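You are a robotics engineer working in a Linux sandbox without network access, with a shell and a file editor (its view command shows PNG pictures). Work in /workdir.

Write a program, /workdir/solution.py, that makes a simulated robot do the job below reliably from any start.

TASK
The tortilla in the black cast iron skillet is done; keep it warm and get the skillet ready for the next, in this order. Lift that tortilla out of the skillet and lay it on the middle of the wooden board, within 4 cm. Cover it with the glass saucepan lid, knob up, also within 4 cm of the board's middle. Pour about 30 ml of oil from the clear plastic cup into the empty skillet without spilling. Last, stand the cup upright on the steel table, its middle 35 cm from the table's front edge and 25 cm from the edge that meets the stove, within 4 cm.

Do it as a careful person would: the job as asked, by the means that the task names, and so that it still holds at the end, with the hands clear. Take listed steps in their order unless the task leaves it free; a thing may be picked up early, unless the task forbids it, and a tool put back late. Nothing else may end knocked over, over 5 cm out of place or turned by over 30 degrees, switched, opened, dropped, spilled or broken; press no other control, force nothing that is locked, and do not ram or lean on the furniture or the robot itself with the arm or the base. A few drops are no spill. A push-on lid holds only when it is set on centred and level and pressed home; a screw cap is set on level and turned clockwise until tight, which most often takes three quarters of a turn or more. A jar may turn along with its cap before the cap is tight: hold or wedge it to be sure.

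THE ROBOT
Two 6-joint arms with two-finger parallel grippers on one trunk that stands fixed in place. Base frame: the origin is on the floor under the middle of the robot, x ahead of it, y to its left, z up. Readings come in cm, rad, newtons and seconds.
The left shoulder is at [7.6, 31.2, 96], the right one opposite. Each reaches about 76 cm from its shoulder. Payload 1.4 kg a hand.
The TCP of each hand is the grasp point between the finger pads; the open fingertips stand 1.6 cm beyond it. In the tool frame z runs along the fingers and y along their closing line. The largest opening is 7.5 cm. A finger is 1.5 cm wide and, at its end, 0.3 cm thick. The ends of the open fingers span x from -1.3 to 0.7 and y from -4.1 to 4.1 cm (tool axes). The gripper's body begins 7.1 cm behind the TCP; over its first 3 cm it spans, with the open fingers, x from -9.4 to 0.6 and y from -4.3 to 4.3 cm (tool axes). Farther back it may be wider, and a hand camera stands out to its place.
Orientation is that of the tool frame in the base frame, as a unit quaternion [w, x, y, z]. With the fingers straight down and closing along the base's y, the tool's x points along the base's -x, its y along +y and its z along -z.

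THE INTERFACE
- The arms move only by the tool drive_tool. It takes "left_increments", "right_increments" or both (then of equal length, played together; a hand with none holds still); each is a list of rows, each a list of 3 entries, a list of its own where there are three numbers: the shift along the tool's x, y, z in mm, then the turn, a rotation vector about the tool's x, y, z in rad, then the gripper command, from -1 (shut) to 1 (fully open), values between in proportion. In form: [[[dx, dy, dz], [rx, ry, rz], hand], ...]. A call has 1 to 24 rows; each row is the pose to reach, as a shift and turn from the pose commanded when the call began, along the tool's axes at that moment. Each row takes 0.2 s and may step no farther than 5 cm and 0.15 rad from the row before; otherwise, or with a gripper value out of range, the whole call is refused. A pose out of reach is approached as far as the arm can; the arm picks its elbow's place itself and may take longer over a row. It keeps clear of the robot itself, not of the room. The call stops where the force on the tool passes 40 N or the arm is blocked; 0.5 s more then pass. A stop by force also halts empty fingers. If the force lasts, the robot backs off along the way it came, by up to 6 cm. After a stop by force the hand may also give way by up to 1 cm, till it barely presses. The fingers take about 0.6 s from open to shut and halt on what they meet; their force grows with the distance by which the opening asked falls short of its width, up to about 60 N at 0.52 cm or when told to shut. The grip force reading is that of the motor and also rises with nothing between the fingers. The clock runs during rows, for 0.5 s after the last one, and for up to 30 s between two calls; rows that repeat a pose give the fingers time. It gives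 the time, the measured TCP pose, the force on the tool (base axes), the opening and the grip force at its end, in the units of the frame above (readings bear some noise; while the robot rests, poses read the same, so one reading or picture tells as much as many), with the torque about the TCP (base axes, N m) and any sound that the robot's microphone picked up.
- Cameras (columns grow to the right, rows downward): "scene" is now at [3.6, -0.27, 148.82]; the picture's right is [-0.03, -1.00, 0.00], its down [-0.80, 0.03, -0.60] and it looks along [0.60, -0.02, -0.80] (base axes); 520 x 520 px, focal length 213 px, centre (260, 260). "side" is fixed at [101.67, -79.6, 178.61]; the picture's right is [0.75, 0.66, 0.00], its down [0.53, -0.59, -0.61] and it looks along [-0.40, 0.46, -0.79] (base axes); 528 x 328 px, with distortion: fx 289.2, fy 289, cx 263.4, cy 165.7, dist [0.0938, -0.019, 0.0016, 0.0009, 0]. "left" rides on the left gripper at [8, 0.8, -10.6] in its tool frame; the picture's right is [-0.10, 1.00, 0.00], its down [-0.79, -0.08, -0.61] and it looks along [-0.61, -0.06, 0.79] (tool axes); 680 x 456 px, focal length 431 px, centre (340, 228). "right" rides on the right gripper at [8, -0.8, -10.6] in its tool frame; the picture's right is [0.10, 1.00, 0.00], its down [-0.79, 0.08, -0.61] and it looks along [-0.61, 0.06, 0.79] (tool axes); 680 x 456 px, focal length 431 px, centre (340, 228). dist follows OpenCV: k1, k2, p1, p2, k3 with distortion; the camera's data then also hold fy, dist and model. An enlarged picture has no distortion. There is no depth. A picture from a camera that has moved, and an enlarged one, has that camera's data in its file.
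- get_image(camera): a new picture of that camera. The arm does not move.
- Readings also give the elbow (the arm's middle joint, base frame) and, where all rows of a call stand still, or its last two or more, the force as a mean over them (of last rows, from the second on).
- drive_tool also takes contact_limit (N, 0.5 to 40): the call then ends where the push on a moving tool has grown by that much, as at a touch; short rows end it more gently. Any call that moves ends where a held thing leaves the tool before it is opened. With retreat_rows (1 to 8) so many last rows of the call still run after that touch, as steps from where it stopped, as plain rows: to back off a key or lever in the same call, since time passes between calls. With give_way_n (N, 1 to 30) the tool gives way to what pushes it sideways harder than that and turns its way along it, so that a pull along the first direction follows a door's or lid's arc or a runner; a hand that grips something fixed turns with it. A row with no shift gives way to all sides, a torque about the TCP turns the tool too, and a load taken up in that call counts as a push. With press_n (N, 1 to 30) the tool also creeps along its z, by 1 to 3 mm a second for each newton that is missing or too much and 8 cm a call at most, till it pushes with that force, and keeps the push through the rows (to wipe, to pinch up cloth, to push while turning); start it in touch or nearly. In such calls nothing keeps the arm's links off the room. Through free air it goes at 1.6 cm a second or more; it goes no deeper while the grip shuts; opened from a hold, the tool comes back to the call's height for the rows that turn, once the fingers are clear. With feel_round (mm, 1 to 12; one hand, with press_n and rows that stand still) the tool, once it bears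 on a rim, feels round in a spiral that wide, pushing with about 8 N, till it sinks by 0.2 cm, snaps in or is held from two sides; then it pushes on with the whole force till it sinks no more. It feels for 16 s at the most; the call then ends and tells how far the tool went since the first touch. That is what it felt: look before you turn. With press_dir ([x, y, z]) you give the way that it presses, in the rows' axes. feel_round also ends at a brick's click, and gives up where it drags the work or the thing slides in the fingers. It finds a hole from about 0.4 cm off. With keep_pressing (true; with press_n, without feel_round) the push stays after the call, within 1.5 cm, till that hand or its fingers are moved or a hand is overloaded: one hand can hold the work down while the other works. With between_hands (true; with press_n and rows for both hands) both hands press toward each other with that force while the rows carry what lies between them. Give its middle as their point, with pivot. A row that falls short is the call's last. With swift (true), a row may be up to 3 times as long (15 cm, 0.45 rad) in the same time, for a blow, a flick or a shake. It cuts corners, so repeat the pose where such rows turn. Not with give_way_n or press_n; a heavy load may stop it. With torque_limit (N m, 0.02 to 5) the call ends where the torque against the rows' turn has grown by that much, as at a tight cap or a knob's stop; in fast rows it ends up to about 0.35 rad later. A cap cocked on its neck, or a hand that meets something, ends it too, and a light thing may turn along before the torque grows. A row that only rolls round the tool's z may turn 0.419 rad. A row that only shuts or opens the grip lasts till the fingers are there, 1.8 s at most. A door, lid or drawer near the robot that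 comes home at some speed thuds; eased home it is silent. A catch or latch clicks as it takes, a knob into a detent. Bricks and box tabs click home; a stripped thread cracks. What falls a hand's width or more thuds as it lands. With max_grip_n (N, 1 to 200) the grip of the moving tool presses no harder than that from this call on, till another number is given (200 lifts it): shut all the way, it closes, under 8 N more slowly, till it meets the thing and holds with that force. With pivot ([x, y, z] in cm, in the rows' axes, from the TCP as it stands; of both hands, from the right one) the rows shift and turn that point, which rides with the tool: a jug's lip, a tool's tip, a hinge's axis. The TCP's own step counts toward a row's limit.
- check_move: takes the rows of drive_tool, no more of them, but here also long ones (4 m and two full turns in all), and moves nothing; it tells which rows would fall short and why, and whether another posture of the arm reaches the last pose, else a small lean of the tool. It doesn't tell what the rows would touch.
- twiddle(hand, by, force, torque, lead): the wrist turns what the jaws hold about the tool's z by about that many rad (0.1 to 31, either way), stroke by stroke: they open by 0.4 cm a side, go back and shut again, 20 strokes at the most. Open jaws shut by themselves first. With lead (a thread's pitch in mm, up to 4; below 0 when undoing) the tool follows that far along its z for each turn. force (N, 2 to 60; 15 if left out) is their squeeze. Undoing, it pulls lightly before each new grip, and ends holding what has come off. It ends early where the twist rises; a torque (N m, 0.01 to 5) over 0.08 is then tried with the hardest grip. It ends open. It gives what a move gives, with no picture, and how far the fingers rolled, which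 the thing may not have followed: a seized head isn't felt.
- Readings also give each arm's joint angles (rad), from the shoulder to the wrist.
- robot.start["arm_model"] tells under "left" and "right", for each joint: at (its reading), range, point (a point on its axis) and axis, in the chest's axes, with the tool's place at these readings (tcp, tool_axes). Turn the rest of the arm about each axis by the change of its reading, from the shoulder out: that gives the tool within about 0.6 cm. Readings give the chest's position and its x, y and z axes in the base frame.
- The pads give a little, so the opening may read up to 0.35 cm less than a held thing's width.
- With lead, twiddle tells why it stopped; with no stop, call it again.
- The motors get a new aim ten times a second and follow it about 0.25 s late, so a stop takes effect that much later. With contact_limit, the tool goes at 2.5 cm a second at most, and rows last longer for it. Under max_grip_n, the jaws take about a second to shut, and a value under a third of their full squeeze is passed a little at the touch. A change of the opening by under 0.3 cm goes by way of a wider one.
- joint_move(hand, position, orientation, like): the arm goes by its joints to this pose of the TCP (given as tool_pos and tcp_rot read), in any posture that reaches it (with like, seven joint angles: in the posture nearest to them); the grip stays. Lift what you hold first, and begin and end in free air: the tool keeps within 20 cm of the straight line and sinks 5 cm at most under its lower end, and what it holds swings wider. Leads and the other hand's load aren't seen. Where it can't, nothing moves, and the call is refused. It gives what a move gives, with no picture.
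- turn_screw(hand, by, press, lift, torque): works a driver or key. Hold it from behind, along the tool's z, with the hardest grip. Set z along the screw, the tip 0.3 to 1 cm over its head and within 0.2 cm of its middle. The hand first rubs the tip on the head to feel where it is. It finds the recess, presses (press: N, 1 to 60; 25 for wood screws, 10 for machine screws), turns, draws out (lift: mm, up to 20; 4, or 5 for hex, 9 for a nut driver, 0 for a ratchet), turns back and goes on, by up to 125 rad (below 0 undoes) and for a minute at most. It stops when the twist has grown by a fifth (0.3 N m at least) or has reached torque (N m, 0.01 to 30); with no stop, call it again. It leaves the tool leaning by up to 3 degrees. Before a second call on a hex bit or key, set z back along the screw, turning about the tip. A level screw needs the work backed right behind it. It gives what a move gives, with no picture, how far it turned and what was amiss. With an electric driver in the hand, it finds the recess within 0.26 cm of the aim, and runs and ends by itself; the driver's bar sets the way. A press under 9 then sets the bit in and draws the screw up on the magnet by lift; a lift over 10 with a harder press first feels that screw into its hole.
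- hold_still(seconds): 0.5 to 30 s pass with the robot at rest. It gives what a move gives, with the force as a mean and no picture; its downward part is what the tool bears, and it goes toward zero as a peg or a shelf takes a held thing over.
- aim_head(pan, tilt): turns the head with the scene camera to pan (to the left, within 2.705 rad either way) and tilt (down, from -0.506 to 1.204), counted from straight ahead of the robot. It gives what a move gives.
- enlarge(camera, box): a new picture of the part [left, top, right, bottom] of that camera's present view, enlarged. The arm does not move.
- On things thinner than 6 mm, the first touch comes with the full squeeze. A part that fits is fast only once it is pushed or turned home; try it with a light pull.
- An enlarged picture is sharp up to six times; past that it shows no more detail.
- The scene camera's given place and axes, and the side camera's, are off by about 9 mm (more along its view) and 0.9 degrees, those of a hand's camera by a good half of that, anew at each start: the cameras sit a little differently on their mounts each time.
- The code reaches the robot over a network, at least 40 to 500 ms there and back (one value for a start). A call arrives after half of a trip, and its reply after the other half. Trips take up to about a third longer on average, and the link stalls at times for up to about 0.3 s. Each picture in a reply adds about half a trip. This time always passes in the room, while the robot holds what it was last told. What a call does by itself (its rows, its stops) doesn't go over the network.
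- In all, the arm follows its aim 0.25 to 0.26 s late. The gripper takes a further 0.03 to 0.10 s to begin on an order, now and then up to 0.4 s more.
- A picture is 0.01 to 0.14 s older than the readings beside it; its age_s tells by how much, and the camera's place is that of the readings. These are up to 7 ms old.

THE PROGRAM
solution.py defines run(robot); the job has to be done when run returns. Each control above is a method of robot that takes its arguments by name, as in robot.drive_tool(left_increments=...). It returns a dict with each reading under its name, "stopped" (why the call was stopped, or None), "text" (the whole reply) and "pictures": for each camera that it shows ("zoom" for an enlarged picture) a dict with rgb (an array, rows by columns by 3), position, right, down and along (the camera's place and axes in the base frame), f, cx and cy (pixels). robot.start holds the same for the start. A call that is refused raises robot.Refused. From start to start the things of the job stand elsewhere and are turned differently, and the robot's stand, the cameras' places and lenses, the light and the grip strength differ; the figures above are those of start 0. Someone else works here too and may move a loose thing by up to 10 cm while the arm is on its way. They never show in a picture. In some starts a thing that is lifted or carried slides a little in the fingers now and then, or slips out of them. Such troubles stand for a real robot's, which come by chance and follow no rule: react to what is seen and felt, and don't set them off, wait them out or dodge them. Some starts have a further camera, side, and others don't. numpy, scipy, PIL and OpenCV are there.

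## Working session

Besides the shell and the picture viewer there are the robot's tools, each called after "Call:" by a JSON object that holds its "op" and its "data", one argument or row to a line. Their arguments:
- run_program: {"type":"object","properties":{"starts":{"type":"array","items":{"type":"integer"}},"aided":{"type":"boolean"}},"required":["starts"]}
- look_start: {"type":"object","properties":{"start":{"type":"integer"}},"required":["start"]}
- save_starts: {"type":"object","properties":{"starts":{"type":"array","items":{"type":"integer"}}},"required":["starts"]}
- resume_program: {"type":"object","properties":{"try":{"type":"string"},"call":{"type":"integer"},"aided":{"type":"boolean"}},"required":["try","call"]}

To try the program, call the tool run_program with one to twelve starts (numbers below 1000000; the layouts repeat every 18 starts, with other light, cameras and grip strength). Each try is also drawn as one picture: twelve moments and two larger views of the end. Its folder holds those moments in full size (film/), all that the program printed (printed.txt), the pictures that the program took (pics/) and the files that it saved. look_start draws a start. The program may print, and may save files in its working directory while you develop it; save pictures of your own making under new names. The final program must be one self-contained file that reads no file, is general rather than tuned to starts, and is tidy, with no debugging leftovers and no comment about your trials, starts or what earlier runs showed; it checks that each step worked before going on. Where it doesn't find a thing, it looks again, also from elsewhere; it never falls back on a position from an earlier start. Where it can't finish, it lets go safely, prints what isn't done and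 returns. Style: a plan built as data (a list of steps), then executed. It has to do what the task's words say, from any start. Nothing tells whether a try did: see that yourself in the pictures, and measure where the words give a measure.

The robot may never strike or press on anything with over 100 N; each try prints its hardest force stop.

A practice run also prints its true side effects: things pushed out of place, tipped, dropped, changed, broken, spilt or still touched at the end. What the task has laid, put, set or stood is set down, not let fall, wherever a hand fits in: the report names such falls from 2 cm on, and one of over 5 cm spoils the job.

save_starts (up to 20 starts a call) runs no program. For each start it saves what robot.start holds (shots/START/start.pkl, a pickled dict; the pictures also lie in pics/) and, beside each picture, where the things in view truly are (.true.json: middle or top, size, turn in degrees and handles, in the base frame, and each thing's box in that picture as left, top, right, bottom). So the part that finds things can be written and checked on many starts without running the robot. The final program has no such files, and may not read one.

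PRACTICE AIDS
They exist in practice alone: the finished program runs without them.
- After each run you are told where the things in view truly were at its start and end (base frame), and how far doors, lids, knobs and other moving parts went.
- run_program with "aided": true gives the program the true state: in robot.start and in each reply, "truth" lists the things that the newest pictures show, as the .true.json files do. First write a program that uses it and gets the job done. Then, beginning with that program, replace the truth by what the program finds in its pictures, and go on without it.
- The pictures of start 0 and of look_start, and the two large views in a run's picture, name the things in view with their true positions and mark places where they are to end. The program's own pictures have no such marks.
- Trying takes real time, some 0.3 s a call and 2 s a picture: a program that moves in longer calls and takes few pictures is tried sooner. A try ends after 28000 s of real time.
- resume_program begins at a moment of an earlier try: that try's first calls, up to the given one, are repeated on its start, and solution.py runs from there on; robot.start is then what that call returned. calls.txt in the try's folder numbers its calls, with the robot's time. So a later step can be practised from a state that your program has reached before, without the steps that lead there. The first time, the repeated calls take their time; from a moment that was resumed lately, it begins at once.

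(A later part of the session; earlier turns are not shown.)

```bash
cd /workdir; cat src/10_geometry.py src/20_arm.py
```

```text
from collections import namedtuple
from functools import partial

import cv2
import numpy as np
from scipy.spatial.transform import Rotation

UP = np.array([0.0, 0.0, 1.0])
rad = np.radians

OIL_WANTED = 30.0
CUP_FROM_FRONT, CUP_FROM_STOVE = 35.0, 25.0


class Trouble(Exception):
    """A step did not work out."""


# ---------------------------------------------------------------- geometry

def unit(v):
    v = np.asarray(v, float)
    return v / np.linalg.norm(v)


def at(xy, z):
    return np.array([xy[0], xy[1], z], float)


def apart(a, b):
    """Distance between two points, seen from above."""
    return float(np.hypot(a[0] - b[0], a[1] - b[1]))


def heading(azimuth):
    return np.array([np.cos(azimuth), np.sin(azimuth), 0.0])


def turn(axis, angle):
    return Rotation.from_rotvec(unit(axis) * angle).as_matrix()


def rotvec(matrix):
    return Rotation.from_matrix(matrix).as_rotvec()


def from_rotvec(vector):
    return Rotation.from_rotvec(vector).as_matrix()


def leaning(azimuth, lean):
    """Tool axes with a level closing line and the fingers `lean` off the vertical, toward `azimuth`."""
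    z = np.sin(lean) * heading(azimuth) - np.cos(lean) * UP
    y = heading(azimuth + np.pi / 2)
    return np.column_stack([np.cross(y, z), y, z])


# ---------------------------------------------------------------- the arms

class Chain:
    """Forward and inverse kinematics of one arm."""

    ELBOW_STRAIGHT = 0.25

    def __init__(self, model, chest):
        self.joints = [i for i, axis in enumerate(model["axis"]) if np.linalg.norm(axis) > 0.5]
        self.zero = np.array(model["at"])[self.joints]
        self.low, self.high = np.array(model["range"])[self.joints].T
        self.low[2] = self.ELBOW_STRAIGHT
        self.points = np.array(model["point"])[self.joints] + chest
        self.axes = np.array([unit(model["axis"][i]) for i in self.joints])
        self.tcp = np.array(model["tcp"]) + chest
        self.tool = Rotation.from_matrix(np.array(model["tool_axes"]).T).as_matrix()
        self.foot = self.points[0]

    def forward(self, angles):
        R, t, points, axes = np.eye(3), np.zeros(3), [], []
        steps = from_rotvec(self.axes * (angles - self.zero)[:, None])
        for point, axis, step in zip(self.points, self.axes, steps):
            points.append(R @ point + t)
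            axes.append(R @ axis)
            t = t + R @ (point - step @ point)
            R = R @ step
        return R @ self.tcp + t, R @ self.tool, np.array(points), np.array(axes)

    def solve(self, p, R):
        """Joint angles for a pose, or None if it is out of reach."""
        angles = np.array([self.axes[0, 2] * self.azimuth(p), 0.7, 1.2, 0.6, 1.57, 0.0])
        for _ in range(20):
            tcp, tool, points, axes = self.forward(angles)
            miss = np.r_[p - tcp, 20 * rotvec(R @ tool.T)]
            if np.linalg.norm(miss) < 0.05:
                return angles
            J = np.vstack([np.cross(axes, tcp - points).T, 20 * axes.T])
            step = J.T @ np.linalg.solve(J @ J.T + 0.3 * np.eye(6), miss)
            angles = np.clip(angles + step * min(1.0, 0.5 / np.abs(step).max()), self.low, self.high)
        return None

    def slack(self, p, R):
        """How far the elbow stays from straight at a pose, in rad; 0 where the pose is out of reach."""
        angles = self.solve(p, R)
        if angles is None or np.minimum(angles - self.low, self.high - angles).min() < 0.1:
            return 0.0
        return float(angles[2] - self.ELBOW_STRAIGHT)

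    def azimuth(self, p):
        return float(np.arctan2(p[1] - self.foot[1], p[0] - self.foot[0]))


class Arm:
    """One arm, driven in the base frame.

    `aim` is the pose that it has last been told, `reads_high` how far its readings lie above the true tool.
    """

    TRAVEL_HEIGHT = 104.0

    def __init__(self, link, hand):
        self.link, self.hand = link, hand
        self.side = 1 if hand == "left" else -1
        self.chain = Chain(link.robot.start["arm_model"][hand], np.array(link.state["chest position"]))
        self.aim, self.aim_known = self.pose(), True
        self.grip = 1.0
        self.reads_high = 0.0
        self.parked = False

    def reading(self, name):
        return self.link.state[f"{self.hand}_{name}"]

    def pose(self):
        w, x, y, z = self.reading("tcp_rot")
        return np.array(self.reading("tool_pos")), Rotation.from_quat([x, y, z, w]).as_matrix()

    def gap(self):
        return float(self.reading("finger_gap"))

    def follow(self, poses, **options):
        """Runs through the poses, one a row. Returns why it stopped early, or None."""
        self.parked = False
        for first in range(0, len(poses), 24):
            part = poses[first:first + 24]
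            p0, R0 = self.aim
            rows = [[(10 * R0.T @ (p - p0)).tolist(), rotvec(R0.T @ R).tolist(), self.grip] for p, R in part]
            reply = self.link.call("drive_tool", **{f"{self.hand}_increments": rows}, **options)
            stopped = reply["stopped"] or ("out of reach" if "out of reach" in reply["text"] else None)
            self.aim = part[-1]
            if stopped and "now the measured one" in stopped:
                self.aim, self.aim_known = self.pose(), True
                return stopped
            if stopped:
                here = self.pose()[0]
                self.aim = here, min(part, key=lambda pose: np.linalg.norm(pose[0] - here))[1]
                self.aim_known = False
                return stopped
            if "press_n" in options:
                self.aim, self.aim_known = (self.pose()[0], self.aim[1]), False
        return None

    def retake_aim(self):
        """After a stop or a press the aim is only roughly known; in free air this gives it anew."""
        if self.aim_known:
            return
        p, R = self.pose()
        x, y, z, w = Rotation.from_matrix(R).as_quat()
        try:
            self.link.call("joint_move", hand=self.hand, position=p.tolist(), orientation=[w, x, y, z],
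                           like=self.reading("joint angles"))
        except self.link.robot.Refused:
            return
        self.aim, self.aim_known = (p, R), True

    def sweep(self, p, R, pace):
        """Poses from the aim to (p, R), swinging round the arm's foot and easing in and out."""
        foot, (p0, R0) = self.chain.foot, self.aim
        a0, a1 = self.chain.azimuth(p0), self.chain.azimuth(p)
        r0, r1 = apart(p0, foot), apart(p, foot)
        own = turn(UP, -a0) @ R0
        twist = rotvec(turn(UP, -a1) @ R @ own.T)
        length = np.linalg.norm([r1 - r0, (a1 - a0) * max(r0, r1), p[2] - p0[2]])
        angle = np.linalg.norm(twist) + abs(a1 - a0)
        count = max(2, int(np.ceil(1.6 * max(length / 4.5, angle / 0.14) / pace)))
        poses = []
        for s in (1 - np.cos(np.pi * np.arange(1, count + 1) / count)) / 2:
            a = a0 + s * (a1 - a0)
            place = at(foot + (r0 + s * (r1 - r0)) * heading(a), p0[2] + s * (p[2] - p0[2]))
            poses.append((place, turn(UP, a) @ from_rotvec(s * twist) @ own))
        return poses

    def run_through(self, poses, **options):
        stopped = self.follow(poses, **options)
        if stopped and stopped != "out of reach":
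            raise Trouble(f"the {self.hand} arm was stopped: {stopped}")

    def move(self, p, R=None, pace=0.8):
        self.run_through(self.sweep(p, self.aim[1] if R is None else R, pace))

    def lead_to(self, p, R, pace):
        """Shifts the aim by what the tool lacks of (p, R), which keeps the lead that the soft joints need."""
        here, axes = self.pose()
        self.move(self.aim[0] + p - here, R @ axes.T @ self.aim[1], pace)
        return p - self.pose()[0]

    def settle_at(self, p, R, pace, within):
        """Leads the tool to (p, R), again and again while the friction or a load keeps it from there."""
        for _ in range(3):
            miss = p - self.pose()[0]
            if np.linalg.norm(miss) < within or (miss[2] < 0 and self.bears_down()):
                return
            self.lead_to(p, R, pace)

    def bears_down(self):
        return self.aim[0][2] < self.pose()[0][2] - 1.3

    def descend(self, p, R, heights, pace=0.3):
        """Comes straight down by way of these heights over (p, R). Returns False if something is in the way."""
        self.lead_to(p + heights[0] * UP, R, 2 * pace)
        for height in heights[1:]:
            miss = self.lead_to(at(p, min(p[2] + height, self.pose()[0][2])), R, pace)
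            if miss[2] < -1.0 and self.bears_down():
                return False
        self.settle_at(p + heights[-1] * UP, R, pace, within=0.35)
        return np.linalg.norm(p + heights[-1] * UP - self.pose()[0]) < 1.2

    def feel_down(self, p, R):
        """Goes down by small steps until the tool halts on something, which is expected at about (p, R)."""
        halts = 0
        for _ in range(11):
            height = self.pose()[0][2]
            self.lead_to(at(p, height - 0.5), R, pace=0.1)
            now = self.pose()[0][2]
            halts = halts + 1 if height - now < 0.2 else 0
            if now < p[2] - 1.1 or halts >= (2 if now < p[2] + 0.6 else 3):
                return

    def pressing(self, force):
        return dict(press_n=force, press_dir=(self.aim[1].T @ -UP).tolist())

    def press_level(self, p, R, force):
        """Presses the open fingertips down at (p, R) and rolls the hand until both bear alike."""
        left = R[:, 1]
        ahead = np.cross(left, UP)
        for count in range(12):
            here, axes = self.pose()
            twist = self.reading("moment") @ ahead if count else 0.0
            if count > 3 and abs(twist) < 0.11:
                return
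            roll = rad(np.clip(twist / 0.17, -2.0, 2.0))
            pitch = rotvec(R @ axes.T) @ left
            goal = self.aim[0] + at(p - here, 0), from_rotvec(roll * ahead + pitch * left) @ self.aim[1]
            if self.follow(self.sweep(*goal, 0.3) + [goal] * 5, **self.pressing(force)):
                raise Trouble(f"the {self.hand} hand was stopped while pressing")

    def raised(self, p, R, z):
        """The pose at height z over p, drawn in toward the robot as far as the reach demands."""
        inward = -heading(self.chain.azimuth(p))
        for shift in range(0, 16):
            if self.chain.slack(at(p, z) + shift * inward, R) > 0.2:
                return at(p, z) + shift * inward, R
        return at(p, z), R

    def lift(self, by, pace):
        """Goes straight up."""
        top = self.pose()[0][2] + by
        for _ in range(3):
            lacking = top - self.pose()[0][2]
            if lacking > 1.0:
                self.move(self.aim[0] + lacking * UP, pace=pace)
        self.retake_aim()

    def rise(self, z, pace=0.6):
        """Goes straight up at first, then on to height z."""
        start, R = self.pose()[0], self.aim[1]
        self.lift(min(z - start[2], 3.5), pace / 2)
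        if self.pose()[0][2] < z - 1.0:
            self.move(*self.raised(start, R, z), pace=pace)

    def open_on_the_way(self, opening):
        self.grip = float(np.clip(opening / 3.75 - 1, -1, 1))

    def fingers(self, opening, **options):
        """Opens to `opening` cm; 0 shuts with a full squeeze."""
        self.open_on_the_way(opening)
        self.follow([self.aim] * 5, **options)

    def park(self, swing=0.9):
        """Takes the empty hand aside, out of the head's view."""
        if self.parked != swing:
            self.rise(self.TRAVEL_HEIGHT - 3, pace=0.8)
            azimuth = self.side * swing
            place = at(self.chain.foot + 27 * heading(azimuth), self.TRAVEL_HEIGHT + 1)
            self.move(place, leaning(azimuth, rad(20)))
            self.parked = swing
```

```bash
cd /workdir; cat src/30_view.py src/40_things.py
```

```text
# ---------------------------------------------------------------- pictures

class View:
    """A picture with its camera. `fix` corrects the camera's axes, in the camera's own frame."""

    def __init__(self, picture, fix=np.eye(3)):
        self.rgb = np.asarray(picture["rgb"], np.float32)
        self.eye = np.asarray(picture["position"], float)
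        self.axes = np.column_stack([picture["right"], picture["down"], picture["along"]]) @ fix
        self.f = float(picture["f"])
        self.middle = np.array([picture["cx"], picture["cy"]]) - 0.5

    def project(self, points):
        d = (np.asarray(points, float) - self.eye) @ self.axes
        return self.middle + self.f * d[..., :2] / np.maximum(d[..., 2:], 1e-3)

    def ray(self, pixels):
        d = (np.asarray(pixels, float) - self.middle) / self.f
        return d @ self.axes[:, :2].T + self.axes[:, 2]

    def on_plane(self, pixels, z):
        d = self.ray(pixels)
        return self.eye + d * (z - self.eye[2]) / d[..., 2:]

    def scale(self, point):
        """Pixels to the cm at a point."""
        return self.f / np.linalg.norm(point - self.eye)

    def sample(self, image, points, outside=0.0):
        """Values of `image` at a table (rows by columns) of points."""
        uv = self.project(points).astype(np.float32)
        return cv2.remap(image, uv[..., 0], uv[..., 1], cv2.INTER_LINEAR,
                         borderMode=cv2.BORDER_CONSTANT, borderValue=(outside,) * 4)

    def logs(self, blur=0.7):
        """The picture as logarithms, in which light and colour cast are mere offsets."""
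        return np.log(cv2.GaussianBlur(self.rgb, (0, 0), blur) + 6)

    def edges(self, blur):
        """Each pixel's edge as a vector of at most unit length, at twice the angle of its normal."""
        logs = self.logs(blur)
        logs = np.dstack([logs, 1.5 * (logs[..., 1] - logs[..., 2])])
        gx, gy = cv2.Sobel(logs, -1, 1, 0), cv2.Sobel(logs, -1, 0, 1)
        xx, yy, xy = (gx * gx).sum(2), (gy * gy).sum(2), (gx * gy).sum(2)
        return np.dstack([xx - yy, 2 * xy]) / (xx + yy + 2 * np.median(xx + yy) + 1e-6)[..., None]


def grid(centre, half, step):
    """Points of a level square round `centre`."""
    ticks = np.arange(-half, half + step / 2, step)
    x, y = np.meshgrid(ticks, ticks, indexing="ij")
    return centre + np.dstack([x, y, 0 * x])


def circle(radius, z, count=60, span=(0, 2 * np.pi)):
    """An arc round the vertical axis, as points and their tangents."""
    a = span[0] + (span[1] - span[0]) * (np.arange(count) + 0.5) / count
    return np.stack([np.column_stack([radius * np.cos(a), radius * np.sin(a), np.full(count, z)]),
                     np.column_stack([-np.sin(a), np.cos(a), np.zeros(count)])], axis=1)


def segment(start, end, count=15):
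    points = np.linspace(start, end, count)
    return np.stack([points, np.tile(unit(end - start), (count, 1))], axis=1)


def agreement(view, edges, outline, places):
    """How well the picture's edges follow an outline set at each of the places: 1 at best, 0 by chance."""
    scores = []
    for part in np.array_split(places.reshape(-1, 3), 1 + places.size // 12000):
        points = part[:, None] + outline[:, 0]
        along = view.project(points + 0.05 * outline[:, 1]) - view.project(points)
        tx, ty = along[..., 0], along[..., 1]
        seen = view.sample(edges, points)
        scores.append((((ty * ty - tx * tx) * seen[..., 0] - 2 * tx * ty * seen[..., 1])
                       / (tx * tx + ty * ty + 1e-12)).mean(1))
    return np.concatenate(scores).reshape(places.shape[:-1])


def peaks(scores, places, count, spacing):
    """The best places, no two nearer than `spacing`."""
    scores, places = scores.ravel().copy(), places.reshape(-1, 3)
    found = []
    for _ in range(count):
        best = int(np.argmax(scores))
        found.append(places[best])
        scores[np.linalg.norm(places - places[best], axis=1) < spacing] = -np.inf
    return found


def blobs(mask, least):
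    """Masks of the connected patches of at least `least` pixels, the largest first."""
    count, labels, stats, _ = cv2.connectedComponentsWithStats(mask.astype(np.uint8), connectivity=4)
    order = sorted(range(1, count), key=lambda i: -stats[i, cv2.CC_STAT_AREA])
    return [labels == i for i in order if stats[i, cv2.CC_STAT_AREA] >= least]


def hull(shape, pixels):
    """A mask of the convex hull of these pixels."""
    return cv2.fillConvexPoly(np.zeros(shape[:2], np.float32), cv2.convexHull(pixels.astype(np.int32)), 1.0)


def disc(size):
    return cv2.getStructuringElement(cv2.MORPH_ELLIPSE, (size, size))


def opened(mask, size):
    return cv2.morphologyEx(mask.astype(np.uint8), cv2.MORPH_OPEN, disc(size)) > 0


def grown(mask, size):
    return cv2.dilate(mask.astype(np.uint8), disc(size)) > 0


# ---------------------------------------------------------------- finding things in a picture

TABLE_TOP, EDGE_ROUNDING = 90.0, 1.3
BOARD_SIZE, BOARD_TOP = np.array([25.0, 36.0]), TABLE_TOP + 2.2
TORTILLA_RADIUS = 7.0
SKILLET_RADIUS, SKILLET_HEIGHT, SKILLET_FLOOR = 12.9, 4.7, TABLE_TOP + 0.5
HANDLE_END, HANDLE_HEIGHT = 25.4, 6.8
FLOOR_RADIUS, FLOOR_STEP, PUDDLE_DEPTH, OIL_TINT = 9.0, 0.12, 0.28, 0.05
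LID_RADIUS, KNOB_RADIUS, KNOB_HEIGHT = 9.0, 2.17, 5.2
CUP_RADIUS, CUP_FOOT_RADIUS, CUP_HEIGHT = 5.8, 4.3, 7.7
FINGER_TIP, HAND_CAMERA = np.array([0.55, 0.0, 1.5]), np.array([8.0, 0.0, -10.6])


def rectangle(size):
    corners = [at(size * signs / 2, 0) for signs in np.array([(1, 1), (1, -1), (-1, -1), (-1, 1)])]
    return np.concatenate([segment(a, b, 22)[1:-1] for a, b in zip(corners, corners[1:] + corners[:1])])


OUTLINES = {
    "board": rectangle(BOARD_SIZE),
    "tortilla": circle(TORTILLA_RADIUS, 0.1),
    "skillet": np.concatenate([circle(SKILLET_RADIUS, SKILLET_HEIGHT, 100), circle(10.9, 0.5, 30)]),
    "lid": np.concatenate([circle(LID_RADIUS, 1.0), circle(KNOB_RADIUS, KNOB_HEIGHT, 30)]),
    "cup": np.concatenate([circle(CUP_RADIUS, CUP_HEIGHT - 0.1), circle(4.6, 1.8, 30)]),
}


def turned(outline, angle):
    return outline @ turn(UP, angle).T


def match(view, edges, outline, guess, half):
    """The place within `half` cm of the guess at which the outline fits best, and how well it does."""
    places = grid(guess, half, 0.3)
    scores = agreement(view, edges, outline, places)
    places = grid(places.reshape(-1, 3)[scores.argmax()], 0.7, 0.07)
    scores = agreement(view, edges, outline, places)
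    weights = np.maximum(scores - scores.max() + 0.08, 0)
    return np.tensordot(weights, places, 2) / weights.sum(), float(scores.max())


def wood(view, places):
    """How much redder than its surroundings the picture is at these places."""
    logs = view.logs(1.0)
    redness = logs[..., 0] - logs[..., 1]
    return view.sample(redness - np.median(redness), places)


def spot_boards(view, centre, half):
    """Middle and turn of each board-sized patch of wood."""
    step = 0.5
    places = grid(at(centre, BOARD_TOP - 1), half, step)
    found = []
    for patch in blobs(opened(wood(view, places) > 0.08, 7), 0.4 * BOARD_SIZE.prod() / step ** 2):
        middle, sides, angle = cv2.minAreaRect(places[patch][:, :2].astype(np.float32))
        angle = rad(angle) + (np.pi / 2 if sides[0] > sides[1] else 0)
        found.append((at(middle, BOARD_TOP), (angle + np.pi / 2) % np.pi - np.pi / 2))
    return found


def spot_tortilla(view, places, step):
    """Middle of the palest broad patch at these places, and its area as a share of a flat tortilla's."""
    logs = view.logs(max(0.8, 0.2 * view.scale(places.mean((0, 1)))))
    pale = view.sample(2 * logs[..., 1] - logs[..., 0], places)
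    core = cv2.erode(pale, disc(int(4 / step) | 1), borderValue=0)
    seed = np.unravel_index(core.argmax(), core.shape)
    patch = next(blob for blob in blobs(opened(pale > core.max() - 0.14, 3), 1) if blob[seed])
    patch = hull(patch.shape, np.argwhere(patch)[:, ::-1].copy()) > 0
    return places[patch].mean(0), patch.sum() * step ** 2 / (np.pi * TORTILLA_RADIUS ** 2)


def handle_direction(view, edges, skillet):
    side = np.array([(15.0, 0.87, 4.75), (22.7, 1.45, 5.7), (HANDLE_END, 0.6, 6.4)])
    side = np.concatenate([segment(side[0], side[1], 12), segment(side[1], side[2], 4)])
    places = grid(skillet, 0.3, 0.3)
    return max(rad(np.arange(360)), key=lambda angle: np.minimum(
        *(agreement(view, edges, turned(side * [1, sign, 1], angle), places) for sign in (1, -1))).max())


def first_edge(view, start, outward, length):
    """The first straight edge of the table top beyond `start`, as a point on it and its outward normal."""
    brightness = view.logs().mean(2)
    across, along = np.arange(0, 32, 0.1), np.linspace(-length / 2, length / 2, 80)
    trials = []
    for angle in outward + rad(np.arange(-6, 6.1, 0.5)):
        places = start + across[:, None, None] * heading(angle) + along[:, None] * heading(angle + np.pi / 2)
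        strip = view.sample(brightness, places, np.nan)
        steps = np.abs(np.median(np.nan_to_num(strip[5:] - strip[:-5]), axis=1))
        trials.append(((steps ** 2).sum(), angle, steps))
    _, angle, steps = max(trials, key=lambda trial: trial[0])
    strong = np.flatnonzero(steps > 0.22)
    if len(strong) == 0:
        return None
    return start + (across[strong[0]] + EDGE_ROUNDING) * heading(angle), heading(angle)


def spot_fingertip(view, p, R):
    """The pixel of the tip of the shut fingers, which stand dark before the board."""
    tip = p + R @ FINGER_TIP
    pixel, scale = view.project(tip), view.scale(tip)
    way = unit(pixel - view.project(p - 2 * R[:, 2]))
    brightness = view.logs(1.5)[..., 0]
    rows, columns = np.nonzero(opened(brightness < np.percentile(brightness, 80) - 0.55, 5))
    offsets = (np.column_stack([columns, rows]) - pixel) / scale
    ahead, aside = offsets @ way, offsets @ [-way[1], way[0]]
    near = (np.abs(ahead) < 3) & (np.abs(aside) < 2.6)
    if near.sum() < 0.3 * scale ** 2:
        return None
    end = near & (ahead > ahead[near].max() - 0.12)
    if np.ptp(aside[end]) > 0.9 or ahead[end].max() > 2.8 or np.abs(aside[end]).max() > 2.4:
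        return None
    return pixel + scale * offsets[end].mean(0)


def floor_places(skillet):
    return grid(at(skillet, SKILLET_FLOOR), FLOOR_RADIUS, FLOOR_STEP)


def yellowness(view, skillet):
    """How yellow and how bright the picture is over the skillet's floor."""
    logs = view.logs(2.0)
    tints = np.dstack([logs[..., :2].mean(2) - logs[..., 2], logs.mean(2)])
    return np.moveaxis(view.sample(tints, floor_places(skillet)), 2, 0)


def oil_map(view, dry, skillet, cup):
    """How much yellower than when `dry` the skillet's floor is; NaN where the wall, the cup or the hand hides it."""
    places = floor_places(skillet)
    yellow, bright = yellowness(view, skillet) - dry
    at_rim = view.on_plane(view.project(places), TABLE_TOP + SKILLET_HEIGHT)
    seen = np.linalg.norm((places - skillet)[..., :2], axis=2) < FLOOR_RADIUS
    seen &= np.linalg.norm((at_rim - skillet)[..., :2], axis=2) < SKILLET_RADIUS - 0.4
    seen &= ~grown(view.sample(hull(view.rgb.shape, view.project(cup)), places) > 0.5, 11)
    seen &= ~grown(bright < np.median(bright[seen]) - 0.3, 5)
    return np.where(seen, yellow, np.nan).astype(np.float32)


def puddle_radius(oil):
    """Mean radius of the round patch in an oil map at whose edge the yellow drops; 0 if there is none."""
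    angles, radii = np.linspace(0, 2 * np.pi, 48, endpoint=False), np.arange(1.4, 8.2, 0.1)
    rays = np.column_stack([np.cos(angles), np.sin(angles)])

    def drops(centre):
        def ring(offset):
            x, y = np.moveaxis((centre + FLOOR_RADIUS + (radii + offset)[:, None, None] * rays) / FLOOR_STEP, 2, 0)
            return cv2.remap(oil, y.astype(np.float32), x.astype(np.float32), cv2.INTER_LINEAR, borderValue=np.nan)
        return np.nan_to_num(ring(-0.25) + ring(-0.5) - ring(0.25) - ring(0.5)) / 2

    def fit(centre):
        return np.clip(drops(centre) / OIL_TINT, -1, 1).mean(1) * radii ** 0.7

    centres = grid(np.zeros(3), 6.0, 0.5).reshape(-1, 3)[:, :2]
    centre = max(centres[np.linalg.norm(centres, axis=1) < 6.0], key=lambda centre: fit(centre).max())
    if fit(centre).max() < 0.6:
        return 0.0
    radius = radii[fit(centre).argmax()]
    near = np.maximum(drops(centre) - 0.4 * OIL_TINT, 0) * (np.abs(radii - radius) < 1.0)[:, None]
    weights = np.minimum(near.sum(0), np.median(near.sum(0)) + 1e-6)
    reach = radii @ near / (near.sum(0) + 1e-9)
    terms = np.column_stack([np.ones(len(rays)), rays])
    return float(np.linalg.lstsq(terms * weights[:, None], reach * weights, rcond=None)[0][0])
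```

```bash
cd /workdir; cat src/50_kitchen.py src/55_grips.py
```

```text
# ---------------------------------------------------------------- looking round

class Link:
    """The robot, with its newest readings."""

    def __init__(self, robot):
        self.robot, self.state = robot, robot.start

    def call(self, name, **arguments):
        reply = getattr(self.robot, name)(**arguments)
        if "left_tool_pos" in reply:
            self.state = reply
        return reply


class Head:
    """The head camera. It turns to what it looks at, so that one correction of its axes holds everywhere."""

    EYE_AHEAD = 9.0

    def __init__(self, link):
        picture = link.robot.start["pictures"]["scene"]
        self.link, self.fix, self.aim = link, np.eye(3), None
        self.neck = picture["position"] - self.EYE_AHEAD * heading(link.state["head pan, tilt"][0]) + UP
        self.f, self.middle = picture["f"], np.array([picture["cx"], picture["cy"]])

    def look(self, point, radius):
        """An enlarged view of `radius` cm round the point."""
        x, y, z = point - self.neck
        ahead = np.hypot(x, y) - self.EYE_AHEAD
        aim = float(np.arctan2(y, x)), float(min(1.2, np.arctan2(-z, ahead)))
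        if aim != self.aim:
            self.link.call("aim_head", pan=aim[0], tilt=aim[1])
            self.aim = aim
        offset = np.round(self.f * self.fix[2, :2])
        half = min(int(self.f * radius / np.hypot(ahead, z)), *(self.middle - np.abs(offset)))
        box = [int(edge) for sign in (-1, 1) for edge in self.middle + offset + sign * half]
        return View(self.link.call("enlarge", camera="scene", box=box)["pictures"]["zoom"], self.fix)

    def line_up(self, view, pixel, point):
        """Corrects the axes so that this pixel of the view shows the point."""
        seen, true = unit(view.ray(pixel)) @ view.axes, unit(point - view.eye) @ view.axes
        self.fix = self.fix @ from_rotvec(np.cross(seen, true))


class Kitchen:
    """Finds the things of the job, and keeps where they were last seen."""

    SIZES = {"board": 22, "skillet": 19, "tortilla": 9, "lid": 11, "cup": 8}
    BLURS = {"board": 0.17, "skillet": 0.14, "tortilla": 0.25, "lid": 0.11, "cup": 0.08}
    SURE = {"board": 0.55, "skillet": 0.52, "lid": 0.56, "cup": 0.54}
    OUTLOOKS = [((58, -14), 66), ((58, -50), 42), ((58, 22), 42), ((78, -14), 42)]

    def __init__(self, head, clear_view):
        self.head, self.clear_view = head, clear_view
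        self.places = {}
        self.board_turn = self.handle_turn = self.tortilla_spread = 0.0
        self.view = self.edges = None

    def outline(self, name):
        return turned(OUTLINES[name], self.board_turn if name == "board" else 0.0)

    def resting(self, name, points):
        """The points, set to the height at which the thing would rest there."""
        points = np.array(points, float)
        z = np.full(points.shape[:-1], BOARD_TOP if name == "board" else TABLE_TOP)
        if name in ("tortilla", "lid") and "board" in self.places:
            local = (points - self.places["board"]) @ turn(UP, self.board_turn)
            z = np.where(np.all(np.abs(local[..., :2]) < BOARD_SIZE / 2, axis=-1), BOARD_TOP, z)
        if name == "tortilla" and "skillet" in self.places:
            inside = np.linalg.norm((points - self.places["skillet"])[..., :2], axis=-1) < SKILLET_RADIUS
            z = np.where(inside, SKILLET_FLOOR, z)
        points[..., 2] = z
        return points

    def look(self, name, place, radius):
        point = place + (0 if name == "board" else 2.5) * UP
        self.view = self.head.look(point, radius)
        self.edges = self.view.edges(max(0.8, self.BLURS[name] * self.view.scale(point)))

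    def inspect(self, name, guess, half=3.0):
        """Looks closely within `half` cm of the guess, and notes the thing if it is there."""
        self.look(name, guess, self.SIZES[name] + half)
        if name == "tortilla":
            place, self.tortilla_spread = spot_tortilla(self.view, grid(guess, self.SIZES[name] + half, 0.2), 0.2)
            sure = 0.35 < self.tortilla_spread < 1.35 and apart(place, guess) < half + 1
        else:
            place, score = match(self.view, self.edges, self.outline(name), guess, half)
            if name == "board":
                trials = [(*match(self.view, self.edges, turned(OUTLINES[name], angle), place, 2.0), angle)
                          for angle in self.board_turn + rad(np.arange(-4, 4.1))]
                place, score, self.board_turn = max(trials, key=lambda trial: trial[1])
            sure = score > self.SURE[name]
        if sure:
            height = self.resting(name, place)[2]
            self.places[name] = self.resting(name, self.view.on_plane(self.view.project(place), height))
        return sure

    def candidates(self, name, centre, radius):
        """The likeliest places of the thing in a wide view."""
        self.look(name, at(centre, TABLE_TOP), radius)
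        if name == "board":
            for place, self.board_turn in spot_boards(self.view, centre, radius):
                yield place
            return
        places = grid(at(centre, TABLE_TOP), radius, 0.5)
        places = places[(places[:, 0, 0] > 25) & (places[:, 0, 0] < 95)]
        if name == "tortilla":
            yield self.resting(name, spot_tortilla(self.view, places[:, places[0, :, 1] < 25], 0.5)[0])
            return
        places = self.resting(name, places.reshape(-1, 3))
        if name in ("lid", "cup") and "skillet" in self.places:
            places = places[np.linalg.norm(places - self.places["skillet"], axis=1) > SKILLET_RADIUS + 3]
        yield from peaks(agreement(self.view, self.edges, OUTLINES[name], places), places, 2, 6.0)

    def search(self, name):
        """Looks where the thing was last seen, then round there, then all over the table and the stove."""
        last = self.places.get(name)
        if last is not None and self.inspect(name, last):
            return True
        for centre, radius in ([] if last is None else [(last, self.SIZES[name] + 16)]) + self.OUTLOOKS:
            if any(self.inspect(name, guess) for guess in self.candidates(name, centre, radius)):
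                return True
        return False

    def find(self, name, expected=None):
        if expected is not None:
            self.places[name] = self.resting(name, expected)
        if not self.search(name):
            self.clear_view()
            if not self.search(name):
                raise Trouble(f"the {name} is not to be seen")
        return self.places[name]

    def still_there(self, name):
        """Whether what the hand leaves visible of the thing lies where it was last seen."""
        place = self.places[name]
        self.look(name, place, self.SIZES[name] + 3)
        return agreement(self.view, self.edges, self.outline(name), grid(place, 0.6, 0.15)).max() > 0.2

    def find_skillet(self):
        """Finds the skillet and, where that is news, the way its handle points."""
        last, place = self.places.get("skillet"), self.find("skillet")
        if last is None or apart(last, place) > 1.0:
            self.look("skillet", place, HANDLE_END + 2)
            self.handle_turn = handle_direction(self.view, self.edges, place)
        return place

    def find_cup_spot(self):
        """The spot for the cup, measured from the table's front edge and its edge at the stove."""
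        board = self.places["board"]
        for radius, back in ((60, 0), (48, 5), (66, 10)):
            view = self.head.look(at(board + [12, 8, 0], TABLE_TOP), radius)
            front = first_edge(view, at(board + [6 + back, 40, 0], TABLE_TOP), np.pi, 36)
            stove = first_edge(view, at(board + [32, 4 + back, 0], TABLE_TOP), -np.pi / 2, 34)
            if front and stove and abs(front[1] @ stove[1]) < 0.06:
                sides = [front[0] @ front[1] - CUP_FROM_FRONT, stove[0] @ stove[1] - CUP_FROM_STOVE]
                return at(np.linalg.solve([front[1][:2], stove[1][:2]], sides), TABLE_TOP)
        raise Trouble("the table's edges are not to be seen")

    def obstacles(self, without=None):
        """Points on the tops of the things that a low hand might meet."""
        x, y = np.meshgrid(*(np.linspace(-side / 2, side / 2, 20) for side in BOARD_SIZE))
        handle = [segment(np.array([SKILLET_RADIUS, side, SKILLET_HEIGHT]),
                          np.array([HANDLE_END, side, HANDLE_HEIGHT]))[:, 0] for side in (-1.4, 1.4)]
        shapes = {
            "board": turned(np.column_stack([x.ravel(), y.ravel(), 0 * x.ravel()]), self.board_turn),
            "skillet": np.vstack([circle(SKILLET_RADIUS, SKILLET_HEIGHT)[:, 0],
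                                  turned(np.vstack(handle), self.handle_turn)]),
            "lid": np.vstack([circle(r, z)[:, 0] for r, z in ((LID_RADIUS, 1.5), (6, 2.8), (KNOB_RADIUS, 5.8))]),
            "cup": circle(CUP_RADIUS, CUP_HEIGHT)[:, 0],
        }
        return np.vstack([shape + self.places[name] for name, shape in shapes.items()
                          if name != without and name in self.places])


# ---------------------------------------------------------------- choosing poses

PINCH_OFFSET = 2.8
CUP_GRIP_RADIUS, CUP_GRIP_HEIGHT, CUP_GRIP_AHEAD, CUP_WALL_SLOPE = 5.45, 6.3, 0.7, rad(10)
DRY_TILT, LAST_TILT = rad(40), rad(68)
LIP_UPRIGHT, LIP_HIGH, LIP_LOW = 16.5, 14.5, 10.0


class Grip(namedtuple("Grip", "name place azimuth lean p R")):
    """The pose (p, R) in which the tool holds a thing that stands at `place`."""

    def moved(self, place, azimuth):
        turning = turn(UP, azimuth - self.azimuth)
        return self._replace(place=place, azimuth=azimuth, p=place + turning @ (self.p - self.place),
                             R=turning @ self.R)


def pinch_pose(tortilla, azimuth, lean):
    """Open fingertips on the near half of a tortilla."""
    R = leaning(azimuth, lean)
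    return tortilla - PINCH_OFFSET * heading(azimuth) + 0.2 * UP - R @ FINGER_TIP, R


def knob_pose(lid, azimuth, lean):
    """The knob of the lid between the pads."""
    R = leaning(azimuth, lean)
    return lid + KNOB_HEIGHT * UP + R @ [0.0, 0.0, -0.1], R


def wall_pose(cup, azimuth, lean):
    """The left wall of the cup between the pads."""
    ahead, left = heading(azimuth), heading(azimuth + np.pi / 2)
    p = cup + CUP_GRIP_RADIUS * left + CUP_GRIP_AHEAD * ahead + CUP_GRIP_HEIGHT * UP
    return p, turn(ahead, -CUP_WALL_SLOPE) @ leaning(azimuth, lean)


def pour_pose(spot, azimuth, lean, tilt, height):
    """The held cup tilted over its right lip, which is `height` above the spot."""
    p, R = wall_pose(CUP_RADIUS * heading(azimuth + np.pi / 2) - CUP_HEIGHT * UP, azimuth, lean)
    tilting = turn(heading(azimuth), tilt)
    return spot + height * UP + tilting @ p, tilting @ R


def held_cup(p, R, lean):
    """Points on the rim and the foot of a cup that the tool holds at (p, R)."""
    grip, axes = wall_pose(np.zeros(3), 0.0, lean)
    points = np.vstack([circle(CUP_RADIUS, CUP_HEIGHT)[:, 0], circle(CUP_FOOT_RADIUS, 0.0)[:, 0]])
    return p + (points - grip) @ axes @ R.T


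def camera_room(obstacles, p, R):
    """How far the hand's camera, its lowest part, stays from the table and the things on it."""
    camera = p + R @ HAND_CAMERA
    gaps = camera - obstacles
    gaps[:, 2] = np.maximum(gaps[:, 2], 0)
    return min(camera[2] - TABLE_TOP, np.linalg.norm(gaps, axis=1).min())


def pouring_place(arm, skillet, lean):
    """The spot to pour on, as near the skillet's middle as the reach allows, and the hand's azimuth for it."""
    outward = arm.chain.azimuth(skillet)
    poses = (0.0, LIP_UPRIGHT), (DRY_TILT, LIP_HIGH), (DRY_TILT, LIP_LOW), (LAST_TILT, LIP_LOW)
    for nearer in (0.0, 1.0, 2.0, 3.0, 4.0, 5.0):
        for offset in (0, 10, -10, 20):
            spot, azimuth = skillet - nearer * heading(outward), outward + rad(offset)
            if all(arm.chain.slack(*pour_pose(spot, azimuth, lean, *pose)) > 0.3 for pose in poses):
                return spot, azimuth
    raise Trouble("the hand does not reach over the skillet")


def best_heading(arm, pose_at, place, lean, obstacles, turns, headroom=3.0):
    """Cost and azimuth of the least awkward way to take `pose_at(place, azimuth, lean)` within reach."""
    options = []
    for offset in turns:
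        azimuth = arm.chain.azimuth(place) + rad(offset)
        p, R = pose_at(place, azimuth, lean)
        options.append((abs(offset) / 60 + max(0.0, 4.5 - camera_room(obstacles, p, R)) ** 2, azimuth, p, R))
    best = np.inf, None
    for cost, azimuth, p, R in sorted(options, key=lambda option: option[0]):
        if cost < best[0] and (slack := arm.chain.slack(p + headroom * UP, R)) > 0:
            best = min(best, (cost + 3 * max(0.0, 0.55 - slack), azimuth), key=lambda option: option[0])
    return best


def best_grip(arm, pose_at, places, leans, obstacles, turns, headroom=3.0):
    """One lean that serves at all the places, and the azimuth for each of them."""
    best = np.inf, None, None
    for lean in leans:
        cost, azimuths = (lean - leans[0]) / 15, []
        for place in places:
            if cost < best[0]:
                more, azimuth = best_heading(arm, pose_at, place, rad(lean), obstacles, turns, headroom)
                cost, azimuths = cost + more, azimuths + [azimuth]
        if cost < best[0]:
            best = cost, rad(lean), azimuths
    if best[1] is None:
        raise Trouble(f"the {arm.hand} hand does not reach there")
    return best[1:]
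```

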